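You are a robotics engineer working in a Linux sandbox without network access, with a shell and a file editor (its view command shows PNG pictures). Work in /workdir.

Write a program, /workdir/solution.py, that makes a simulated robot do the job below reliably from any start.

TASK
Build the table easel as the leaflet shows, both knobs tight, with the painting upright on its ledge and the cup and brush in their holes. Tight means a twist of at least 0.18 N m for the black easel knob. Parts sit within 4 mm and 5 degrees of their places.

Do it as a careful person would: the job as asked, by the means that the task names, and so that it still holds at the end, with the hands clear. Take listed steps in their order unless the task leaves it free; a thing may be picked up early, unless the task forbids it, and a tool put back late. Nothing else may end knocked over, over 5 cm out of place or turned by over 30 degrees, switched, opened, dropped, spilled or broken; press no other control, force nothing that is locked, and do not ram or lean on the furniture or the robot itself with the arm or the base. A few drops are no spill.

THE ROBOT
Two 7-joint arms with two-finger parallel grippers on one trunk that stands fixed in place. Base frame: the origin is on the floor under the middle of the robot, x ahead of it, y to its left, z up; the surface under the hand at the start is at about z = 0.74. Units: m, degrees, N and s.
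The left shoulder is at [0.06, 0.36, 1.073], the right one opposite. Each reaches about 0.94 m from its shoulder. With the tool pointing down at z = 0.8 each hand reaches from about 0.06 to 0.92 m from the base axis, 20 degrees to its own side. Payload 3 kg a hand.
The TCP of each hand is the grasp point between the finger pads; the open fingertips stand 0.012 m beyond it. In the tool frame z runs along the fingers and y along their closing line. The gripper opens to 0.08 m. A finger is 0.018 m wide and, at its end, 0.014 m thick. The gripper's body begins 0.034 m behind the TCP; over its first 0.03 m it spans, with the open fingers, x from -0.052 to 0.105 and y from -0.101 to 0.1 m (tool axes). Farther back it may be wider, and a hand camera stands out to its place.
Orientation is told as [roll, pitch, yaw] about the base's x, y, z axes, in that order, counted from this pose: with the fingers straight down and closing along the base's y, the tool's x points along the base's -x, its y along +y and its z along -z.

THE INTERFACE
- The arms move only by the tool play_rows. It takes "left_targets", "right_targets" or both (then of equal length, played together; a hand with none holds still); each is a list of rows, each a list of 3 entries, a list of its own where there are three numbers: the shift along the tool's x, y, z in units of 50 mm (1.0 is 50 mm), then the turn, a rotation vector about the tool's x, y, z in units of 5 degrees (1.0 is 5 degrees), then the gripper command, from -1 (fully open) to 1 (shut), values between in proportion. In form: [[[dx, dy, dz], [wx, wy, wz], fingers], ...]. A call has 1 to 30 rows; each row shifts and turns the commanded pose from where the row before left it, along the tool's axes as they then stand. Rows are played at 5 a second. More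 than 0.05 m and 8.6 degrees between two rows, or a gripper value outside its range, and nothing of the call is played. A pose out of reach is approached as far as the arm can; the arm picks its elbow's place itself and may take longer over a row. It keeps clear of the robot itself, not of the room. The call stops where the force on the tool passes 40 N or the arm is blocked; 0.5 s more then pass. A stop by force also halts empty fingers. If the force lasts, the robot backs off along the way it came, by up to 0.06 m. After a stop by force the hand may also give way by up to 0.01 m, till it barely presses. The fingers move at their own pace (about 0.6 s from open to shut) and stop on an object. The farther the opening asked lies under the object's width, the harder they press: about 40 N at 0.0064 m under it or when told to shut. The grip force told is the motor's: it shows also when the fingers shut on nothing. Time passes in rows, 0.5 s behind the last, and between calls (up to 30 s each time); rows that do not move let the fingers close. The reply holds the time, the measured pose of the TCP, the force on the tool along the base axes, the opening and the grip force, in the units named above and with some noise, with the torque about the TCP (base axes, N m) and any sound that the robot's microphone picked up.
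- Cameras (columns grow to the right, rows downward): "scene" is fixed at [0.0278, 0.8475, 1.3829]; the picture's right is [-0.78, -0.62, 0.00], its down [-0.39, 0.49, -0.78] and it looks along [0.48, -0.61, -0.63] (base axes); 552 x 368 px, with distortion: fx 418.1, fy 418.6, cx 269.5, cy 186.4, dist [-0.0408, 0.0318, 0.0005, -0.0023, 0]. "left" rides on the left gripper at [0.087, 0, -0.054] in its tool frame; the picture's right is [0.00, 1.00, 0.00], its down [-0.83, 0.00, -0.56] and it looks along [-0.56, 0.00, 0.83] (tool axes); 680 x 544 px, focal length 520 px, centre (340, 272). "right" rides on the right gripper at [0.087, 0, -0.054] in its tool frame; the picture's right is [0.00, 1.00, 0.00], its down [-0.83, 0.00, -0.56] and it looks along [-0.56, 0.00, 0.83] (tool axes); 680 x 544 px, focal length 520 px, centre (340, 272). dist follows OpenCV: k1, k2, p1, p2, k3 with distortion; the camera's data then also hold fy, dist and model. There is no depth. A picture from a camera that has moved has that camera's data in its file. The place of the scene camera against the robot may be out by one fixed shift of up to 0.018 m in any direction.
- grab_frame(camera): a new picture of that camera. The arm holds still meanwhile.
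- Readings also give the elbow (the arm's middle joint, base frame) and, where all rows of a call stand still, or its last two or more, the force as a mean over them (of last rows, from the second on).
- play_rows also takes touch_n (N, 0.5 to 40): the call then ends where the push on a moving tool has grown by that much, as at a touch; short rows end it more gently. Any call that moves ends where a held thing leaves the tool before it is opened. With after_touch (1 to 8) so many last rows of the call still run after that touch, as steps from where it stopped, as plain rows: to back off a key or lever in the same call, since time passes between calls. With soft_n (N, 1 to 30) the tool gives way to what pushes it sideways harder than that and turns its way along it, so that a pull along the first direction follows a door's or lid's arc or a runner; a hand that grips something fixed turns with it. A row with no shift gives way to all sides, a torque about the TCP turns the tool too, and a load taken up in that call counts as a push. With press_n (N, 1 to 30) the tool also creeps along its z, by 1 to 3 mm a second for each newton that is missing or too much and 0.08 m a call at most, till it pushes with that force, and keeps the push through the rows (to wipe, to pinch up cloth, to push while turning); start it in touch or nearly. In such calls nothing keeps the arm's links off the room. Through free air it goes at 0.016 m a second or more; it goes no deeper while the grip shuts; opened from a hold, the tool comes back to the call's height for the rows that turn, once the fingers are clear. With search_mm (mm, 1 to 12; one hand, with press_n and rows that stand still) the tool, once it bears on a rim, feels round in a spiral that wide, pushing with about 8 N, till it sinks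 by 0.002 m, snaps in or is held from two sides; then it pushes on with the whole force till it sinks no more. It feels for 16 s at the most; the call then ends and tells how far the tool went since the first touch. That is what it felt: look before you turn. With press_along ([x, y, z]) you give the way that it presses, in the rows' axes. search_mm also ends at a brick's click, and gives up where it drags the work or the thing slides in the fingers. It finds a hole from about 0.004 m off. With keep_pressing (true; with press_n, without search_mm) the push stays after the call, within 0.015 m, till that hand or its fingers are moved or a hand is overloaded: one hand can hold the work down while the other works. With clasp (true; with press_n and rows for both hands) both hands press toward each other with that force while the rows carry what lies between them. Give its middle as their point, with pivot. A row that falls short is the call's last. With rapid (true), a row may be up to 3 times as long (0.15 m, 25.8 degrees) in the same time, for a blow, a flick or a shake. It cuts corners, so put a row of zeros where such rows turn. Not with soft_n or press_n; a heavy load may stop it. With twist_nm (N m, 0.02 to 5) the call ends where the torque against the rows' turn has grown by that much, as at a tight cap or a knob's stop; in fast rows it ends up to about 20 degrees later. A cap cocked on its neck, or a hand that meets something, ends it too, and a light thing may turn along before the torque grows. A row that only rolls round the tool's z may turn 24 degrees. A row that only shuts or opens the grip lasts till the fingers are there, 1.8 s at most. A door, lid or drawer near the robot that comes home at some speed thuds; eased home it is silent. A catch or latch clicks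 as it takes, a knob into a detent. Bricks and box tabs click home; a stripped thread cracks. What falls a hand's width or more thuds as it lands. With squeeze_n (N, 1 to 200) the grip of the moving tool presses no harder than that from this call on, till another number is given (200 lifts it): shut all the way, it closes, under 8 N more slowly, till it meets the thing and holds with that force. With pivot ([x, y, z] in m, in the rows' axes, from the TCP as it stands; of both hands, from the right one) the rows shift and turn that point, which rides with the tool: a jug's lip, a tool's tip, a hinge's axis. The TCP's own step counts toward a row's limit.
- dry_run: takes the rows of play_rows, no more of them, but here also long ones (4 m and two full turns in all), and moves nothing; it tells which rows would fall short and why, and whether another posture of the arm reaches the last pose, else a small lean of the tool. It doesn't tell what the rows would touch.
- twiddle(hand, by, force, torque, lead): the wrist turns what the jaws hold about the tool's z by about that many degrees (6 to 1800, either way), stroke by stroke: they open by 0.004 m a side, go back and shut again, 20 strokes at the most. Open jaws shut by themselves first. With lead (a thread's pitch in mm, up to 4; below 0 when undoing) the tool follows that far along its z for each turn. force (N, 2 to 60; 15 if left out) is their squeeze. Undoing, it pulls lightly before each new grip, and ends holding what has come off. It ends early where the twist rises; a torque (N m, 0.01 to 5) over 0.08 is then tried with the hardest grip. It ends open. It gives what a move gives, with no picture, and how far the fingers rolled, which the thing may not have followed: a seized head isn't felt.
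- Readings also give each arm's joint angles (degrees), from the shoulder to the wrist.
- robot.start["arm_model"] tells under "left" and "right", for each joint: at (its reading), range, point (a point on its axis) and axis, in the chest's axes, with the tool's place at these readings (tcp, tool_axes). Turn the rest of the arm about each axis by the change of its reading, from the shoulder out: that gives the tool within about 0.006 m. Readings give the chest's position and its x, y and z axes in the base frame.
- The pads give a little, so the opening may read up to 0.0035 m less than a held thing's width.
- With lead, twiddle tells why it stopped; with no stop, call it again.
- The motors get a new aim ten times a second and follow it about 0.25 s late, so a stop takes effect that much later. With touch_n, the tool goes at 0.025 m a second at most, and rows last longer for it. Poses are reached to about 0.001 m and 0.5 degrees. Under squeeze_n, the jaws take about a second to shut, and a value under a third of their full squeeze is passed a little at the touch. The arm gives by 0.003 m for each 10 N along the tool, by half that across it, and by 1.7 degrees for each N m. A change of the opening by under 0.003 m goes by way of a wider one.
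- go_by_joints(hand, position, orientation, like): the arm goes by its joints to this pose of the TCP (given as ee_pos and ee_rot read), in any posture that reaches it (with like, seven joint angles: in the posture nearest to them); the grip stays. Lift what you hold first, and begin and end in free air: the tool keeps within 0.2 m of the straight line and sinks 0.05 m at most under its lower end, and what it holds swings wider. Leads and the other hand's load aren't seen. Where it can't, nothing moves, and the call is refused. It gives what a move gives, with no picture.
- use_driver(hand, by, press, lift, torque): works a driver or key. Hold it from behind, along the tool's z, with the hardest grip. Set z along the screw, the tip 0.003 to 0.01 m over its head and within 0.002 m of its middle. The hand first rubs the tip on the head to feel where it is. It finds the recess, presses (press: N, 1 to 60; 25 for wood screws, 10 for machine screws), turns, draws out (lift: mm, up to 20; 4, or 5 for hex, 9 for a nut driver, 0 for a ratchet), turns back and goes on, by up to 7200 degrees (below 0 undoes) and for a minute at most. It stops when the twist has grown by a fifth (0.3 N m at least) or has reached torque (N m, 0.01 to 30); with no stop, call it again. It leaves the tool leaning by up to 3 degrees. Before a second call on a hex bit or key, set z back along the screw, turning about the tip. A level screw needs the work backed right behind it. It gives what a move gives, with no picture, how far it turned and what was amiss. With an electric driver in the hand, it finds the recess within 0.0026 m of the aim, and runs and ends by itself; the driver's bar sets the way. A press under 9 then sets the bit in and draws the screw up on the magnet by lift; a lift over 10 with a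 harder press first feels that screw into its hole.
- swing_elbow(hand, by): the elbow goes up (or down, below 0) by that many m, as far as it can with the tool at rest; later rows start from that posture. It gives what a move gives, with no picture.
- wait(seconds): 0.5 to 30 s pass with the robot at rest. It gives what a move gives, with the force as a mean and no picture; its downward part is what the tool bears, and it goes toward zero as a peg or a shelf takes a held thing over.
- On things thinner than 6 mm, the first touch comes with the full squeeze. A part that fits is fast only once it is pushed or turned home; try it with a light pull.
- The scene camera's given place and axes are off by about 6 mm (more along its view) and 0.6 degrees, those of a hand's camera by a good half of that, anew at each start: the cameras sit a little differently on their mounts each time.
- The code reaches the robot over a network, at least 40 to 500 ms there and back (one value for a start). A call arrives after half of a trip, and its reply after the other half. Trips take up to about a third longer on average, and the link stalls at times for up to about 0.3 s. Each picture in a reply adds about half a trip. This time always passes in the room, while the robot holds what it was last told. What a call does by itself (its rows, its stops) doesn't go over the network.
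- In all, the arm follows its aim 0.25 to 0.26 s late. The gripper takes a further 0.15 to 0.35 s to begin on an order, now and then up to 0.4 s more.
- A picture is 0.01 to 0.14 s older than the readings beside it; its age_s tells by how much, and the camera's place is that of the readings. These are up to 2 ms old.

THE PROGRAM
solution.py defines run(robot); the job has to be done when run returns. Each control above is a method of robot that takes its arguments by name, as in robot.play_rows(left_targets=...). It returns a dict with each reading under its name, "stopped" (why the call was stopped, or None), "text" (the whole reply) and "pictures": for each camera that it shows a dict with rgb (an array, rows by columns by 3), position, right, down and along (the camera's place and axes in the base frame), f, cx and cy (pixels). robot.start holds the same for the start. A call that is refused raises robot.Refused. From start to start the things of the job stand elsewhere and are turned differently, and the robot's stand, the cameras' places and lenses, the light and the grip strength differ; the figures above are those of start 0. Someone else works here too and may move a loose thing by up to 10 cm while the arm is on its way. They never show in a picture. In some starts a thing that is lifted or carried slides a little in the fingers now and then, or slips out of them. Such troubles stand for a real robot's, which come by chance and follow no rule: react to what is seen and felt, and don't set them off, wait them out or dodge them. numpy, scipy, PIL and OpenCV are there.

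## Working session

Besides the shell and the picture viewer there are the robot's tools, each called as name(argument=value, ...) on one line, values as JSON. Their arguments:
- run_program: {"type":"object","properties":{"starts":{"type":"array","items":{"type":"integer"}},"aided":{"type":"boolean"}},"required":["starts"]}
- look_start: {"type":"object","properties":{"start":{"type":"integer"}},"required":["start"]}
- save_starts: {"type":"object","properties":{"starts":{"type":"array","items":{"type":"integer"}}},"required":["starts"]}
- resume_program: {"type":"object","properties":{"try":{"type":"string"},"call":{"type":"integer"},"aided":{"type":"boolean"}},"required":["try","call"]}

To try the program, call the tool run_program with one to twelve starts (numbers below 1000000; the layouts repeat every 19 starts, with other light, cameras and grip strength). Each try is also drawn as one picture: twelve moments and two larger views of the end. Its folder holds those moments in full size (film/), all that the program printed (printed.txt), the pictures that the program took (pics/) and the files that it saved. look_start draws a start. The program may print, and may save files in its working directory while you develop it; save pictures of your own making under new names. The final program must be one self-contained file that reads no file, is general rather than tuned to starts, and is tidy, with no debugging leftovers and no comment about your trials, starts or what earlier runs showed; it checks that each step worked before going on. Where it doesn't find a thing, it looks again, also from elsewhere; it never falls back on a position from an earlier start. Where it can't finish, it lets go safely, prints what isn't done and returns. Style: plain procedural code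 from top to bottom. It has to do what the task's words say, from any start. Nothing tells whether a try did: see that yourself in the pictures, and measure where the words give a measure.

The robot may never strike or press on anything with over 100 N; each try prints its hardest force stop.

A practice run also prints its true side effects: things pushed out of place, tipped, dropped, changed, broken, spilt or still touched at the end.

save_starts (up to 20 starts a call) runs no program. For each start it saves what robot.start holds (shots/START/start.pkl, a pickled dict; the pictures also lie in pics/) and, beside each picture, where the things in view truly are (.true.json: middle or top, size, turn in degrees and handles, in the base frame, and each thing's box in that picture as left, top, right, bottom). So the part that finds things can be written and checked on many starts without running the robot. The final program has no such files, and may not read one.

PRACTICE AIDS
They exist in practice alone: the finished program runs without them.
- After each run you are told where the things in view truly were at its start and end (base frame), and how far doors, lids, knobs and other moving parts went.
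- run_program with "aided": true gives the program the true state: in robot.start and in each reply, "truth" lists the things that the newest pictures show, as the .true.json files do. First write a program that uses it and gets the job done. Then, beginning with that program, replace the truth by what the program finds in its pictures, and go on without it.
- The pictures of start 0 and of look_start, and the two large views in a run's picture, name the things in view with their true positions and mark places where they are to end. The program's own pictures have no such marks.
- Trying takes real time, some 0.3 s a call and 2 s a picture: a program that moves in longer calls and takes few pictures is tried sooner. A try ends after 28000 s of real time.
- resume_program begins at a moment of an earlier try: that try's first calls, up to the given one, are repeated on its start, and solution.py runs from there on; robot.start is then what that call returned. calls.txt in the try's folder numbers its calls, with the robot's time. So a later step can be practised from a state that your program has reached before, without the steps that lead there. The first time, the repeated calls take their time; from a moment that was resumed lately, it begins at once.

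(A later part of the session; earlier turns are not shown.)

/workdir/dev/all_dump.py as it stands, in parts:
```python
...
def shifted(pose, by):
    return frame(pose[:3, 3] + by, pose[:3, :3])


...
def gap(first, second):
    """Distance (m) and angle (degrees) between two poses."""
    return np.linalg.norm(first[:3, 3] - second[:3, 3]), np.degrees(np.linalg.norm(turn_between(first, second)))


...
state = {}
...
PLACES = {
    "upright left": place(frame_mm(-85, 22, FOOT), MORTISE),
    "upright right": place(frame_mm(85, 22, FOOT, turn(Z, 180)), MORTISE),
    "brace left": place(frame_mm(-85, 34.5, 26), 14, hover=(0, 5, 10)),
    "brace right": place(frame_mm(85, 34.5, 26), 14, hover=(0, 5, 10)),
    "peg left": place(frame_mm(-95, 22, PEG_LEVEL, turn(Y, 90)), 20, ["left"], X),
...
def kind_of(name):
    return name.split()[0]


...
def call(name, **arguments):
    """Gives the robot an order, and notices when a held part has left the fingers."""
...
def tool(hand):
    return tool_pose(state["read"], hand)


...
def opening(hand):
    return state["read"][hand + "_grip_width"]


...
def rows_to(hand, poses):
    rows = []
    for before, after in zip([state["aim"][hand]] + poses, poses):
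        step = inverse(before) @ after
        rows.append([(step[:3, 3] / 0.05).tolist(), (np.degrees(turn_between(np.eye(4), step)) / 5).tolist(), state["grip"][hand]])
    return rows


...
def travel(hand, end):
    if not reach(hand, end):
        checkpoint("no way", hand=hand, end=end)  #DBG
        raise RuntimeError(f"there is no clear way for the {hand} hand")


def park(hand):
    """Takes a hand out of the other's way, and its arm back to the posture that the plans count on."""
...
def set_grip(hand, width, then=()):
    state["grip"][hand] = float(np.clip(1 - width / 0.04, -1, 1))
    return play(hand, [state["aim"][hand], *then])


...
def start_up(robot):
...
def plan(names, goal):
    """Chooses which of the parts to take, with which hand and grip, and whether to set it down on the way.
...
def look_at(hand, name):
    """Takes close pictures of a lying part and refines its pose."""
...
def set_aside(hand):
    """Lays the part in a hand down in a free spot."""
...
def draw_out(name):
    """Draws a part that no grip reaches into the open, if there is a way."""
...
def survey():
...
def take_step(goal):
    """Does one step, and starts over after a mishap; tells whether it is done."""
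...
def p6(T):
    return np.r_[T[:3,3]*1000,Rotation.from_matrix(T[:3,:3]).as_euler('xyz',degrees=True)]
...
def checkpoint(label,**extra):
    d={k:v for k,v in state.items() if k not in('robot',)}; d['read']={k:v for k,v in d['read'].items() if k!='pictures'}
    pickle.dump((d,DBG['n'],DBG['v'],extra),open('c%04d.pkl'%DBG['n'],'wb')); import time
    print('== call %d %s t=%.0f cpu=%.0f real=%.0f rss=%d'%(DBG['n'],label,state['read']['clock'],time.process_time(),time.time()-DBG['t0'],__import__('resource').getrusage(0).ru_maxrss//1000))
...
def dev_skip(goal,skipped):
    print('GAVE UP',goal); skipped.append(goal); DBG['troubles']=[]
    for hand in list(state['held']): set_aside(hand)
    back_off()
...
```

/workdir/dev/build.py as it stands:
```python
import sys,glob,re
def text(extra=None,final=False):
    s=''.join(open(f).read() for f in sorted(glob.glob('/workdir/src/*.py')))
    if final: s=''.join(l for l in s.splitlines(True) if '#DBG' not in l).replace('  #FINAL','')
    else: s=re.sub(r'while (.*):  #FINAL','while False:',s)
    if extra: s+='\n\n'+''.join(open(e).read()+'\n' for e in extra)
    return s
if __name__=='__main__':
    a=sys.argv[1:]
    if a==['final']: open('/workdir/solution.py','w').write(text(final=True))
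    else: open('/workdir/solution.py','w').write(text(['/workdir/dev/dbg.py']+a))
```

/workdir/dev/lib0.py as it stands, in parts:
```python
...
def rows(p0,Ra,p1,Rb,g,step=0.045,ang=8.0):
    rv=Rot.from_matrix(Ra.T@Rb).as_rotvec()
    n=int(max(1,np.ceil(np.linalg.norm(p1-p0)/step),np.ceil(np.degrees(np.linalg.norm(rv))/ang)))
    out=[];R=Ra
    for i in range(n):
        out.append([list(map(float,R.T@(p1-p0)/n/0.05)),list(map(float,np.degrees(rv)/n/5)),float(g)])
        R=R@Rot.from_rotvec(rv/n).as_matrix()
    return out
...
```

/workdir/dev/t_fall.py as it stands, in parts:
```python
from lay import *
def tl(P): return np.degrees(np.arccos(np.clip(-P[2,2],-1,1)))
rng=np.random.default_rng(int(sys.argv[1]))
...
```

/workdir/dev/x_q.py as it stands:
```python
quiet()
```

```bash
cd /workdir/dev; sed -i 's/^def tl(P): return /def tl(P): return -1 if P is None else /' t_fall.py; cat > x_hook.py <<'E'
real_play=play
RNG=np.random.default_rng(int(time.time()*1000)%100000)
def play(hand,poses,**options):
    if hand in state['held'] and DBG.get('drop')==kind_of(state['held'][hand][0]) and not options and 3<len(poses)<=30 and gap(poses[0],poses[-1])[0]>0.1 and state['grip'][hand]==1:
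        DBG['drop']=None
        k=int(RNG.integers(1,len(poses)-1)); part=poses[:k+3]; rows=rows_to(hand,part)
        for row in rows[k-1:]: row[2]=float(max(-1,1-(opening(hand)+0.016)/0.04))
        print('FORCED DROP',state['held'][hand][0],p6(poses[k])[:3].round(),k,len(poses))
        state['grip'][hand]=rows[-1][2]
        r=call('play_rows',**{hand+'_targets':rows}); state['aim'][hand]=tool(hand) if r['stopped'] else part[-1]
        call('wait',seconds=0.5)
        set_grip(hand,0)
    return real_play(hand,poses,**options)
E
cat > x_d.py <<'E'
DROPPED=set()
class Done(Exception): pass
def drill_fit(hand,goal,station):
    if goal not in DROPPED:
        DROPPED.add(goal); DBG['drop']=kind_of(goal); DBG['drag']=RNG.random()<0.5
        travel(hand,shifted(station[1],0.05*Z)); park(hand)
    name=state['held'][hand][0]
    print('RECOVERED',goal); set_aside(hand); park(hand); state['poses'][kind_of(goal)+' x'+name[-1]]=state['poses'].pop(name); PLACED.add(kind_of(goal)+' x'+name[-1]); raise Done()
PLACED=set()
fit_part=fit_knob=drill_fit
real_take=take
def take(names,planner):
    if DBG.get('drag'):
        DBG['drag']=False; look_at('left' if state['poses'][names[0]][1,3]>0.1 else 'right',names[0]); draw_out(names[0]); raise RuntimeError('forced drag')
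    return real_take(names,planner)
def run(robot):
    start_up(robot); survey(); checkpoint('survey')
    for goal in ['slat high','brace left','knob left','peg left','brush placed','cup placed']:
        k=kind_of(goal); names=[n for n in state['poses'] if kind_of(n)==k]
        keep=plan(names,goal)[1]
        for n in names:
            if n!=keep: PLACES[n]=PLACES[goal]
        try:
            if not take_step(goal): dev_skip(goal,[])
        except Done: pass
        except RuntimeError as e: print('Stopped',e); return
E
cd ..; python3 dev/build.py dev/x_hook.py dev/x_d.py dev/x_q.py; sed -i 's/^PLACED=set()$//; s/; state\[.poses.\]\[kind_of(goal)+. x.+name\[-1\]\]=state\[.poses.\].pop(name); PLACED.add(kind_of(goal)+. x.+name\[-1\])//' dev/x_d.py; grep -n "PLACES" src/*.py | grep -E " in PLACES|list\(PLACES" | cut -c1-170
```

```text
src/50_find.py:129:    without = [name, *state["missing"]] + [part for part in state["poses"] if name == "base" and part in PLACES]
src/60_plan.py:392:    for goal in list(PLACES)[2:6]:
src/70_see.py:11:    return [name for name in state["poses"] if name == "base" or name in PLACES]
src/70_see.py:219:    for guide in PLACES[goal]["on"]:
src/80_work.py:163:    return [state["poses"][guide] @ inverse(PLACES[guide]["pose"]) for guide in PLACES[goal]["on"]] or [state["poses"]["base"]]
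src/90_run.py:102:        names = [name for name in state["poses"] if kind_of(name) == kind and name not in PLACES and name not in state["missing"]]
src/90_run.py:172:    for goal in PLACES:
```

```bash
cd /workdir; ls; wc -l src/*.py; cat dev/x_hook.py; cat dev/x_d.py; cat dev/x_q.py; cat dev/x_a.py; cat dev/build.py
```

```text
dev
pics
runs
shots
solution.py
src
src_c6
src_c7
src_c8
src_c9
start0
   164 src/10_geometry.py
    87 src/15_hand.py
    75 src/20_kit.py
   203 src/30_fit.py
    66 src/32_colour.py
   112 src/35_room.py
   255 src/40_motion.py
   147 src/50_find.py
   439 src/60_plan.py
   249 src/70_see.py
   474 src/80_work.py
   190 src/90_run.py
  2461 total
real_play=play
RNG=np.random.default_rng(int(time.time()*1000)%100000)
def play(hand,poses,**options):
    if hand in state['held'] and DBG.get('drop')==kind_of(state['held'][hand][0]) and not options and 3<len(poses)<=30 and gap(poses[0],poses[-1])[0]>0.1 and state['grip'][hand]==1:
        DBG['drop']=None
        k=int(RNG.integers(1,len(poses)-1)); part=poses[:k+3]; rows=rows_to(hand,part)
        for row in rows[k-1:]: row[2]=float(max(-1,1-(opening(hand)+0.016)/0.04))
        print('FORCED DROP',state['held'][hand][0],p6(poses[k])[:3].round(),k,len(poses))
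        state['grip'][hand]=rows[-1][2]
        r=call('play_rows',**{hand+'_targets':rows}); state['aim'][hand]=tool(hand) if r['stopped'] else part[-1]
        call('wait',seconds=0.5)
        set_grip(hand,0)
    return real_play(hand,poses,**options)
DROPPED=set()
class Done(Exception): pass
def drill_fit(hand,goal,station):
    if goal not in DROPPED:
        DROPPED.add(goal); DBG['drop']=kind_of(goal); DBG['drag']=RNG.random()<0.5
        travel(hand,shifted(station[1],0.05*Z)); park(hand)
    name=state['held'][hand][0]
    print('RECOVERED',goal); set_aside(hand); park(hand); raise Done()

fit_part=fit_knob=drill_fit
real_take=take
def take(names,planner):
    if DBG.get('drag'):
        DBG['drag']=False; look_at('left' if state['poses'][names[0]][1,3]>0.1 else 'right',names[0]); draw_out(names[0]); raise RuntimeError('forced drag')
    return real_take(names,planner)
def run(robot):
    start_up(robot); survey(); checkpoint('survey')
    for goal in ['slat high','brace left','knob left','peg left','brush placed','cup placed']:
        k=kind_of(goal); names=[n for n in state['poses'] if kind_of(n)==k]
        keep=plan(names,goal)[1]
        for n in names:
            if n!=keep: PLACES[n]=PLACES[goal]
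        try:
            if not take_step(goal): dev_skip(goal,[])
        except Done: pass
        except RuntimeError as e: print('Stopped',e); return
quiet()
def steps(goals):
    for goal in goals:
        if not take_step(goal): print('GAVE UP',goal); return
import sys,glob,re
def text(extra=None,final=False):
    s=''.join(open(f).read() for f in sorted(glob.glob('/workdir/src/*.py')))
    if final: s=''.join(l for l in s.splitlines(True) if '#DBG' not in l).replace('  #FINAL','')
    else: s=re.sub(r'while (.*):  #FINAL','while False:',s)
    if extra: s+='\n\n'+''.join(open(e).read()+'\n' for e in extra)
    return s
if __name__=='__main__':
    a=sys.argv[1:]
    if a==['final']: open('/workdir/solution.py','w').write(text(final=True))
    else: open('/workdir/solution.py','w').write(text(['/workdir/dev/dbg.py']+a))
```

```bash
cd /workdir; cat src/90_run.py; cat dev/dbg.py
```

```text
# ---------------------------------------------------------------- the job

KIT = FIXTURES + ["ledge", "rail", "upright 1", "upright 2", "slat 1", "slat 2", "slat 3", "painting",
                  "brace 1", "brace 2", "peg 1", "peg 2", "brush", "cup", "knob 1", "knob 2"]


def calibrate(views):
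    """Fits the cameras' mounts, and the base, to pictures of the base."""
    for _ in range(2):
        base = state["poses"]["base"]
        base = state["poses"]["base"] = frame((*base[:2, 3], state["table"]), turn(Z, yaw_of(base[:3, 0])))
        move, _ = fit([("base", base)], views, pivot_of("base", base), spread_of([3, 3, 0.01], [0.01, 0.01, 1]),
                         parts_now(["base"]), calibrate=True, search=False)
        state["poses"]["base"] = move @ base
    print("    mounts", *[p6(state["mount"][hand]) for hand in HANDS], p6(state["poses"]["base"]))  #DBG


def survey():
    for hand in HANDS:
        nudge(hand, Z * (1.2 - tool(hand)[2, 3]), 0.045)
    views = overview()
    state["top"] = table_top(views)
    for name in KIT:
        boxed = kind_of(name) in ("slat", "painting", "brace", "peg", "brush")
        pose, value = search(name, views, apply(state["poses"]["small_tray"], SHAPES["small_tray"]["corners"]) if boxed else None)
        state["poses"][name] = frame((0.55, 0.1, 0)) if pose is None else pose
        print("   ", name, "%.2f" % value, p6(state["poses"][name])) if value < 0.5 else 0  #DBG
        if value < FOUND[kind_of(name)]:
            state["missing"].add(name)
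            if name in FIXTURES:
                find(name)
        if name == "base":
            calibrate(views)
    for view in views:
        del view["shares"]
    for hand in HANDS[::-1]:
        park(other(hand))
        spots = viewpoints(hand, apply(state["poses"]["base"], SHAPES["base"]["middle"]), (0.3,), (15, 45))
        seen = [view["tool"] for view in views if view["hand"] == hand]
        while spots and len(seen) < 8:
            _, spot = spots.pop(np.argmax([min(gap(spot, pose)[1] for pose in seen) - 25 * cost for cost, spot in spots]))
            if go(hand, spot):
                seen.append(spot)
                views.append(look(hand))
    calibrate(views)
    for name in KIT[1:]:
        kind = kind_of(name)
        state["poses"][name], _ = refined(kind, state["poses"][name], views, spread_of(2, [*RESTS[kind][0]["loose"], 1.5]), parts_now([name]))
    print(*["%s %s" % (name, p6(pose)) for name, pose in state["poses"].items()], sep="\n", file=open("survey.txt", "w"))  #DBG


def take(names, planner):
    """Looks closely at the part that a planner chooses and picks it up; returns the hand, its next station and the spot to set it down."""
    _, name, hand, *_ = planner(names)
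    park(other(hand))
    look_at(hand, name)
    cost, name, hand, grip, start, end, spot = planner([name])
    if not np.isfinite(cost):
        draw_out(name)
        raise RuntimeError(f"no grip suits the {kind_of(name)}")
    print("  plan %.1f" % cost, name, hand, p6(grip["tool"]), "relay" if spot is not None else "", "drop %.0f" % (end[3] / MM))  #DBG
    park(other(hand))
    pick(hand, name, grip, start)
    return hand, end, spot


def clear_away(name):
    if np.isfinite(plan_aside([name])[0]):
        hand, station, spot = take([name], plan_aside)
        put_down(hand, spot, station)


def make_room():
    """Slides the base where things stand too close to work behind it, and lays aside the parts that the easel would shut in."""
    for _ in range(3):
        push = best_push()
        if push is None:
            break
        print("  push", push[0], push[2] / MM, push[3])  #DBG
        for name in push[3]:
            clear_away(name)
        push_base(*push[:3])
    for name in ["ledge", "rail"] + small_things():
        if name not in state["missing"] and crowded(name):
            clear_away(name)


def fetch(goal):
    """Takes up a part for a place, in a grip that suits the place; returns the hand and its station there."""
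    kind = kind_of(goal)
    for _ in range(5):
        for hand, (name, _) in list(state["held"].items()):
            if kind_of(name) == kind == "slat" and opening(hand) > 0.02:
                hand_over(hand, goal)
                hand = other(hand)
            station = end_stations(goal, [grip_now(hand)])[hand][0]
            if kind_of(name) == kind and np.isfinite(station[0]):
                return hand, station
            set_aside(hand)
        names = [name for name in state["poses"] if kind_of(name) == kind and name not in PLACES and name not in state["missing"]]
        if not names:
            raise RuntimeError(f"no {kind} is to be found")
        hand, station, spot = take(names, lambda some: plan(some, goal))
        if spot is not None:
            put_down(hand, spot, station)
            checkpoint("relay " + goal)  #DBG
        elif np.isfinite(station[0]):
            return hand, station
    raise RuntimeError(f"no grip takes the {kind} to its place")


def back_off():
    """After a mishap: opens the empty hands a little and takes both out of the way."""
    for hand in set(HANDS) - set(state["held"]):
        set_grip(hand, min(0.08, opening(hand) + 0.01))
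    for hand in sorted(HANDS, key=lambda hand: hand in state["held"]) * 2:
        if gap(parked(hand), state["aim"][hand])[0] > 0.01 and not go(hand, parked(hand)):
            nudge(hand, 0.04 * Z, 0.004, touch_n=8)
    for hand in HANDS:
        park(hand)


def try_step(goal, afresh):
    """Puts one part in its place, or checks it if it is there already. Afresh means with a new grip and a new look at the easel."""
    kind = kind_of(goal)
    for hand in list(state["held"]) if afresh or goal == "base" else ():
        set_aside(hand)
    for name in sorted(state["missing"]):
        if kind_of(name) in ("base", kind) or goal == "base":
            find(name)
    if afresh:
        look_over_easel()
    if goal == "base" or afresh and kind in ("upright", "brace", "peg") and "ledge placed" not in state["poses"]:
        make_room()
    if goal not in state["poses"]:
        state["worker"], station = fetch(goal)
        (fit_knob if kind == "knob" else fit_part)(state["worker"], goal, station)
    elif goal == "base" or kind == "peg" and press_peg(goal):
        return
    check_seat(state["worker"], goal)
    if kind == "knob" and goal not in state["tight"]:
        tighten_again(state["worker"], goal)


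def take_step(goal):
    """Does one step, and starts over after a mishap; tells whether it is done."""
    troubles = []
    for attempt in range(9):
        state["margin"] = max(1, 4 - attempt) * MM
        try:
            state["placing"] = None
            try_step(goal, len(troubles) > 1 and troubles[-1] == troubles[-2] and "slipped" not in troubles[-1])
            checkpoint("done " + goal)  #DBG
            state["placing"] = None
            return True
        except (RuntimeError, state["robot"].Refused) as trouble:
            print(f"{goal}: {trouble}")
            checkpoint("trouble")  #DBG
            state["placing"] = None
            troubles.append(str(trouble))
            if troubles[-4:] == [str(trouble)] * 4 or troubles[-2:] == [str(trouble)] * 2 and "to be found" in str(trouble): return False  #DBG
            if "not go in" not in str(trouble) and "not catch" not in str(trouble):
                back_off()
    return False


def run(robot):
    start_up(robot)
    steps = ["base"]
    for goal in PLACES:
        steps += [goal] + ["peg left", "peg right"] * (kind_of(goal) in ("knob", "cup"))
    steps.append("painting placed")
    try:
        survey()
        checkpoint("survey")  #DBG
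        steps[1:3] = sorted(steps[1:3], key=lambda goal: -(state["poses"]["base"] @ PLACES[goal]["pose"])[:2, 3] @ (1, 0.5))
        skipped = []  #DBG
        while steps and (take_step(steps[0]) or kind_of(steps[0]) in ("brace", "slat", "knob", "painting", "brush", "cup") and not dev_skip(steps[0], skipped)):  #DBG
            steps.pop(0)  #DBG
        steps = steps + skipped  #DBG
        while steps and take_step(steps[0]):  #FINAL
            steps.pop(0)
        for hand in list(state["held"]):
            set_aside(hand)
        back_off()
    except (RuntimeError, robot.Refused) as trouble:
        print("Stopped:", trouble)
    print("Not done: " + ", ".join(dict.fromkeys(steps)) if steps else "The easel is built.")
import pickle
import warnings; warnings.simplefilter("ignore")
np.set_printoptions(precision=2,suppress=True,linewidth=200)
def load(f):
    r=pickle.load(open(f,'rb')); h=[k for k in r['pictures'] if k!='scene'][0]
    return view_from(r['pictures'][h],h,r.get('opening',0.08))
def use_start(i):
    import types
    d=pickle.load(open('/workdir/shots/%d/start.pkl'%(i%19),'rb'))
    start_up(types.SimpleNamespace(start=d))
    return d
def draw(view,parts,others=(),z=2,crop=False,pad=25,size=None,fingers=False):
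    im=view['rgb'][...,::-1].astype(np.uint8)
    px=project(view,visible_edges(view,parts,others)[0])[0] if parts else np.zeros((0,2))
    x0=y0=0
    if crop and len(px):
        c=(px.min(0)+px.max(0))/2; s=int((px.max(0)-px.min(0)).max()+2*pad); s=min(s,680)
        x0,y0=int(c[0]-s/2),int(c[1]-s/2)
        im=cv2.warpAffine(im,np.float32([[1,0,-x0],[0,1,-y0]]),(s,s)); z=(size or 480)/s
    im=cv2.resize(im,None,fx=z,fy=z,interpolation=cv2.INTER_CUBIC)
    for p in px: cv2.circle(im,tuple(int(round(v*16)) for v in ((p-(x0,y0)+0.5)*z-0.5)),14,(255,255,0),-1,cv2.LINE_AA,4)
    if fingers:
        for pose,pieces,g in view['screens'][:2]+view['screens'][4:]:
            for pc in pieces:
                for a,b in pc['edges']:
                    q=(project(view,apply(pose,[a,b]))[0]-(x0,y0)+0.5)*z
                    cv2.line(im,tuple(q[0].astype(int).tolist()),tuple(q[1].astype(int).tolist()),(255,0,255),1)
    if crop: im=cv2.resize(im,(size or 480,size or 480))
    return np.ascontiguousarray(im[::-1,::-1])
def sheet(ims,cols,out):
    ims=list(ims)
    while len(ims)%cols: ims.append(ims[0]*0)
    cv2.imwrite(out,np.vstack([np.hstack(ims[i:i+cols]) for i in range(0,len(ims),cols)]))
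def p6(T):
    return np.r_[T[:3,3]*1000,Rotation.from_matrix(T[:3,:3]).as_euler('xyz',degrees=True)]
import ctypes,builtins
cv2.setNumThreads(1)
    for _f in ('scipy_openblas_set_num_threads64_','scipy_openblas_set_num_threads','openblas_set_num_threads'):
        try: getattr(ctypes.CDLL(_l),_f)(1)
        except Exception: pass
def quiet():
    def pr(*a,**k):
        if 'file' in k: return builtins.print(*a,**k)
        with open('dev.txt','a') as f: builtins.print(*a,**k,file=f)
        if a and str(a[0]).startswith(('Not done','The easel','Stopped','GAVE')): builtins.print(*a,**k)
    globals()['print']=pr
import time; DBG={'n':0,'v':0,'t0':time.time()}
def note_call(name,arguments,reply):
    DBG['n']+=1
    r=state['read']
    with open('log.txt','a') as f:
        a={k:(len(v) if k.endswith('targets') else v) for k,v in arguments.items()}
        f.write('%d %s %s -> %s\n'%(DBG['n'],name,a,reply.get('stopped')))
        for h in HANDS:
            if h+'_targets' in arguments or arguments.get('hand')==h:
                f.write('    %s %s F%s T%s w%.1f g%.0f q%s\n'%(h,np.array(r[h+'_ee_pos'])*1000,r[h+'_ee_rot'],r[h+'_wrist_force'],r[h+'_wrist_torque'],r[h+'_grip_width']*1000,r[h+'_gripper_force'],r[h+'_joint angles']) if 0 else '    %s %s %s F%s T%s w%.1f g%.0f q%s\n'%(h,np.array(r[h+'_ee_pos'])*1000,r[h+'_ee_rot'],r[h+'_wrist_force'],r[h+'_wrist_torque'],r[h+'_grip_width']*1000,r[h+'_gripper_force'],r[h+'_joint angles']))
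    with open('texts.txt','a') as f: f.write('## %d\n%s\n'%(DBG['n'],reply.get('text')))
def keep_view(view):
    DBG['v']+=1; view['id']=DBG['v']
    d={k:v for k,v in view.items() if k not in('rgb','light')}; d['rgb']=view['rgb'].astype(np.uint8); d['bracket']=state['bracket']; d['mount']=dict(state['mount']); d['call']=DBG['n']
    d['poses']=dict(state['poses']); d['held']=dict(state['held']); d['read']={k:v for k,v in state['read'].items() if k not in ('pictures','text','arm_model')}
    pickle.dump(d,open('v%03d.pkl'%DBG['v'],'wb'))
def loadv(f,mount=False):
    d=pickle.load(open(f,'rb')); d['light']=light_of(d['rgb']); state['bracket']=d['bracket']
    if mount: state['mount']=dict(d['mount'])
    d.setdefault('size',(680,544)); d.setdefault('screens',[(d['tool']@p,FINGER,1.5*MM) for p in finger_poses(d['opening'])])
    return d
def truth_of(i):
    import json
    th={}
    for c in ['scene','left','right']:
        for t in json.load(open(f'/workdir/shots/{i%19}/pics/000_{c}.true.json'))['things']: th[(t['name'],tuple(t['centre']))]=t
    names={'easel base':'base','easel upright':'upright','easel brace':'brace','red ledge peg':'peg','easel ledge':'ledge','easel slat':'slat','easel top rail':'rail','flower painting':'painting','teal dipper':'cup','purple brush':'brush','black easel knob':'knob'}
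    return [(names[t['name']],np.array(t['centre']),t['yaw'],t['tilt']) for t in th.values()]
def note_fit(views):
    for v in views:
        im=draw(v,parts_now(),z=1.5); cv2.imwrite('f%03d.jpg'%v['id'],im)
        pickle.dump({'given':v['given'],'poses':dict(state['poses']),'held':dict(state['held']),'parts':parts_now()},open('f%03d.pkl'%v['id'],'wb'))
def checkpoint(label,**extra):
    d={k:v for k,v in state.items() if k not in('robot',)}; d['read']={k:v for k,v in d['read'].items() if k!='pictures'}
    pickle.dump((d,DBG['n'],DBG['v'],extra),open('c%04d.pkl'%DBG['n'],'wb')); import time
    print('== call %d %s t=%.0f cpu=%.0f real=%.0f rss=%d'%(DBG['n'],label,state['read']['clock'],time.process_time(),time.time()-DBG['t0'],__import__('resource').getrusage(0).ru_maxrss//1000))
def restore(robot,f):
    d,DBG['n'],DBG['v'],extra=pickle.load(open(f,'rb')); state.update(bite={h:d['read'][h+'_grip_width'] for h in HANDS},missing=set(),margin=4*MM,tried={},tight=set(),placing=None); state.update(d); state['robot']=robot; state['home']={hand: postures(hand, parked(hand)[None])[0][0] for hand in HANDS}
    return extra
def status(tag,hand):
    r=state['read']; rel=inverse(state['poses']['base'])
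    print('   ',tag,p6(rel@tool(hand)@state['held'][hand][1]) if hand in state['held'] else '','F',rel[:3,:3]@r[hand+'_wrist_force'],'T',rel[:3,:3]@r[hand+'_wrist_torque'],'w%.1f'%(opening(hand)/MM),'STOP' if r.get('stopped') else '',*[l for l in r['text'].split('\n') if 'sound' in l or 'hear' in l or 'search' in l])
TN={'easel base':'base','easel upright':'upright','easel brace':'brace','red ledge peg':'peg','easel ledge':'ledge','easel slat':'slat','easel top rail':'rail','flower painting':'painting','teal dipper':'cup','purple brush':'brush','black easel knob':'knob'}
def true_state(goal):
    tr=state['read'].get('truth')
    if not tr: return
    tr=tr['things'] if isinstance(tr,dict) else tr
    b=[t for t in tr if t['name']=='easel base']
    B=frame(np.array(b[0]['centre'])-0.013*Z,turn(Z,b[0]['yaw'])) if b else state['poses']['base']
    want=apply(PLACES[goal]['pose'],SHAPES[kind_of(goal)]['middle'])
    c=[(np.linalg.norm(apply(inverse(B),t['centre'])-want),k) for k,t in enumerate(tr) if TN.get(t['name'])==kind_of(goal)]
    if c: t=tr[min(c)[1]]; print('    TRUE',goal,(apply(inverse(B),t['centre'])-want)*1000,'yaw',wrap(t['yaw']-yaw_of(B[:3,0])),'tilt',t['tilt'],'base err',p6(inverse(B)@state['poses']['base'])[[0,1,5]])
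def note_dry(hand,reply):
    DBG['n']+=1
    with open('log.txt','a') as f: f.write('%d dry %s %s\n'%(DBG['n'],hand,reply['text']))
    if 'short' in reply['text']: print('    DRY',DBG['n'],reply['text'][:170])
def tz(kind):
    tr=state['read'].get('truth') or []; tr=tr['things'] if isinstance(tr,dict) else tr
    return [(t['centre'],t['yaw'],t['tilt']) for t in tr if TN.get(t['name'])==kind]
def dev_skip(goal,skipped):
    print('GAVE UP',goal); skipped.append(goal); DBG['troubles']=[]
    for hand in list(state['held']): set_aside(hand)
    back_off()
def load_error(hand,goal,tr):
    B=state['poses']['base']; out=[]
    for kind,p in [(kind_of(goal),load_pose(hand))]+[(kind_of(g),state['poses'][g]) for g in PLACES[goal]['on'] or ['base']]:
        m=apply(p,SHAPES[kind]['middle']); c=[(m-t['centre'])@B[:3,:3]*1000 for t in tr if TN.get(t['name'])==kind]
        e=min(c,key=np.linalg.norm) if c else np.full(3,np.nan); out.append(e if np.linalg.norm(e)<40 else np.full(3,np.nan))
    return out
def true_load(hand,goal):
    tr=state['read'].get('truth') or []; tr=tr['things'] if isinstance(tr,dict) else tr
    if tr: print('    ERR',goal,*[e.round(1) for e in load_error(hand,goal,tr)])
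```

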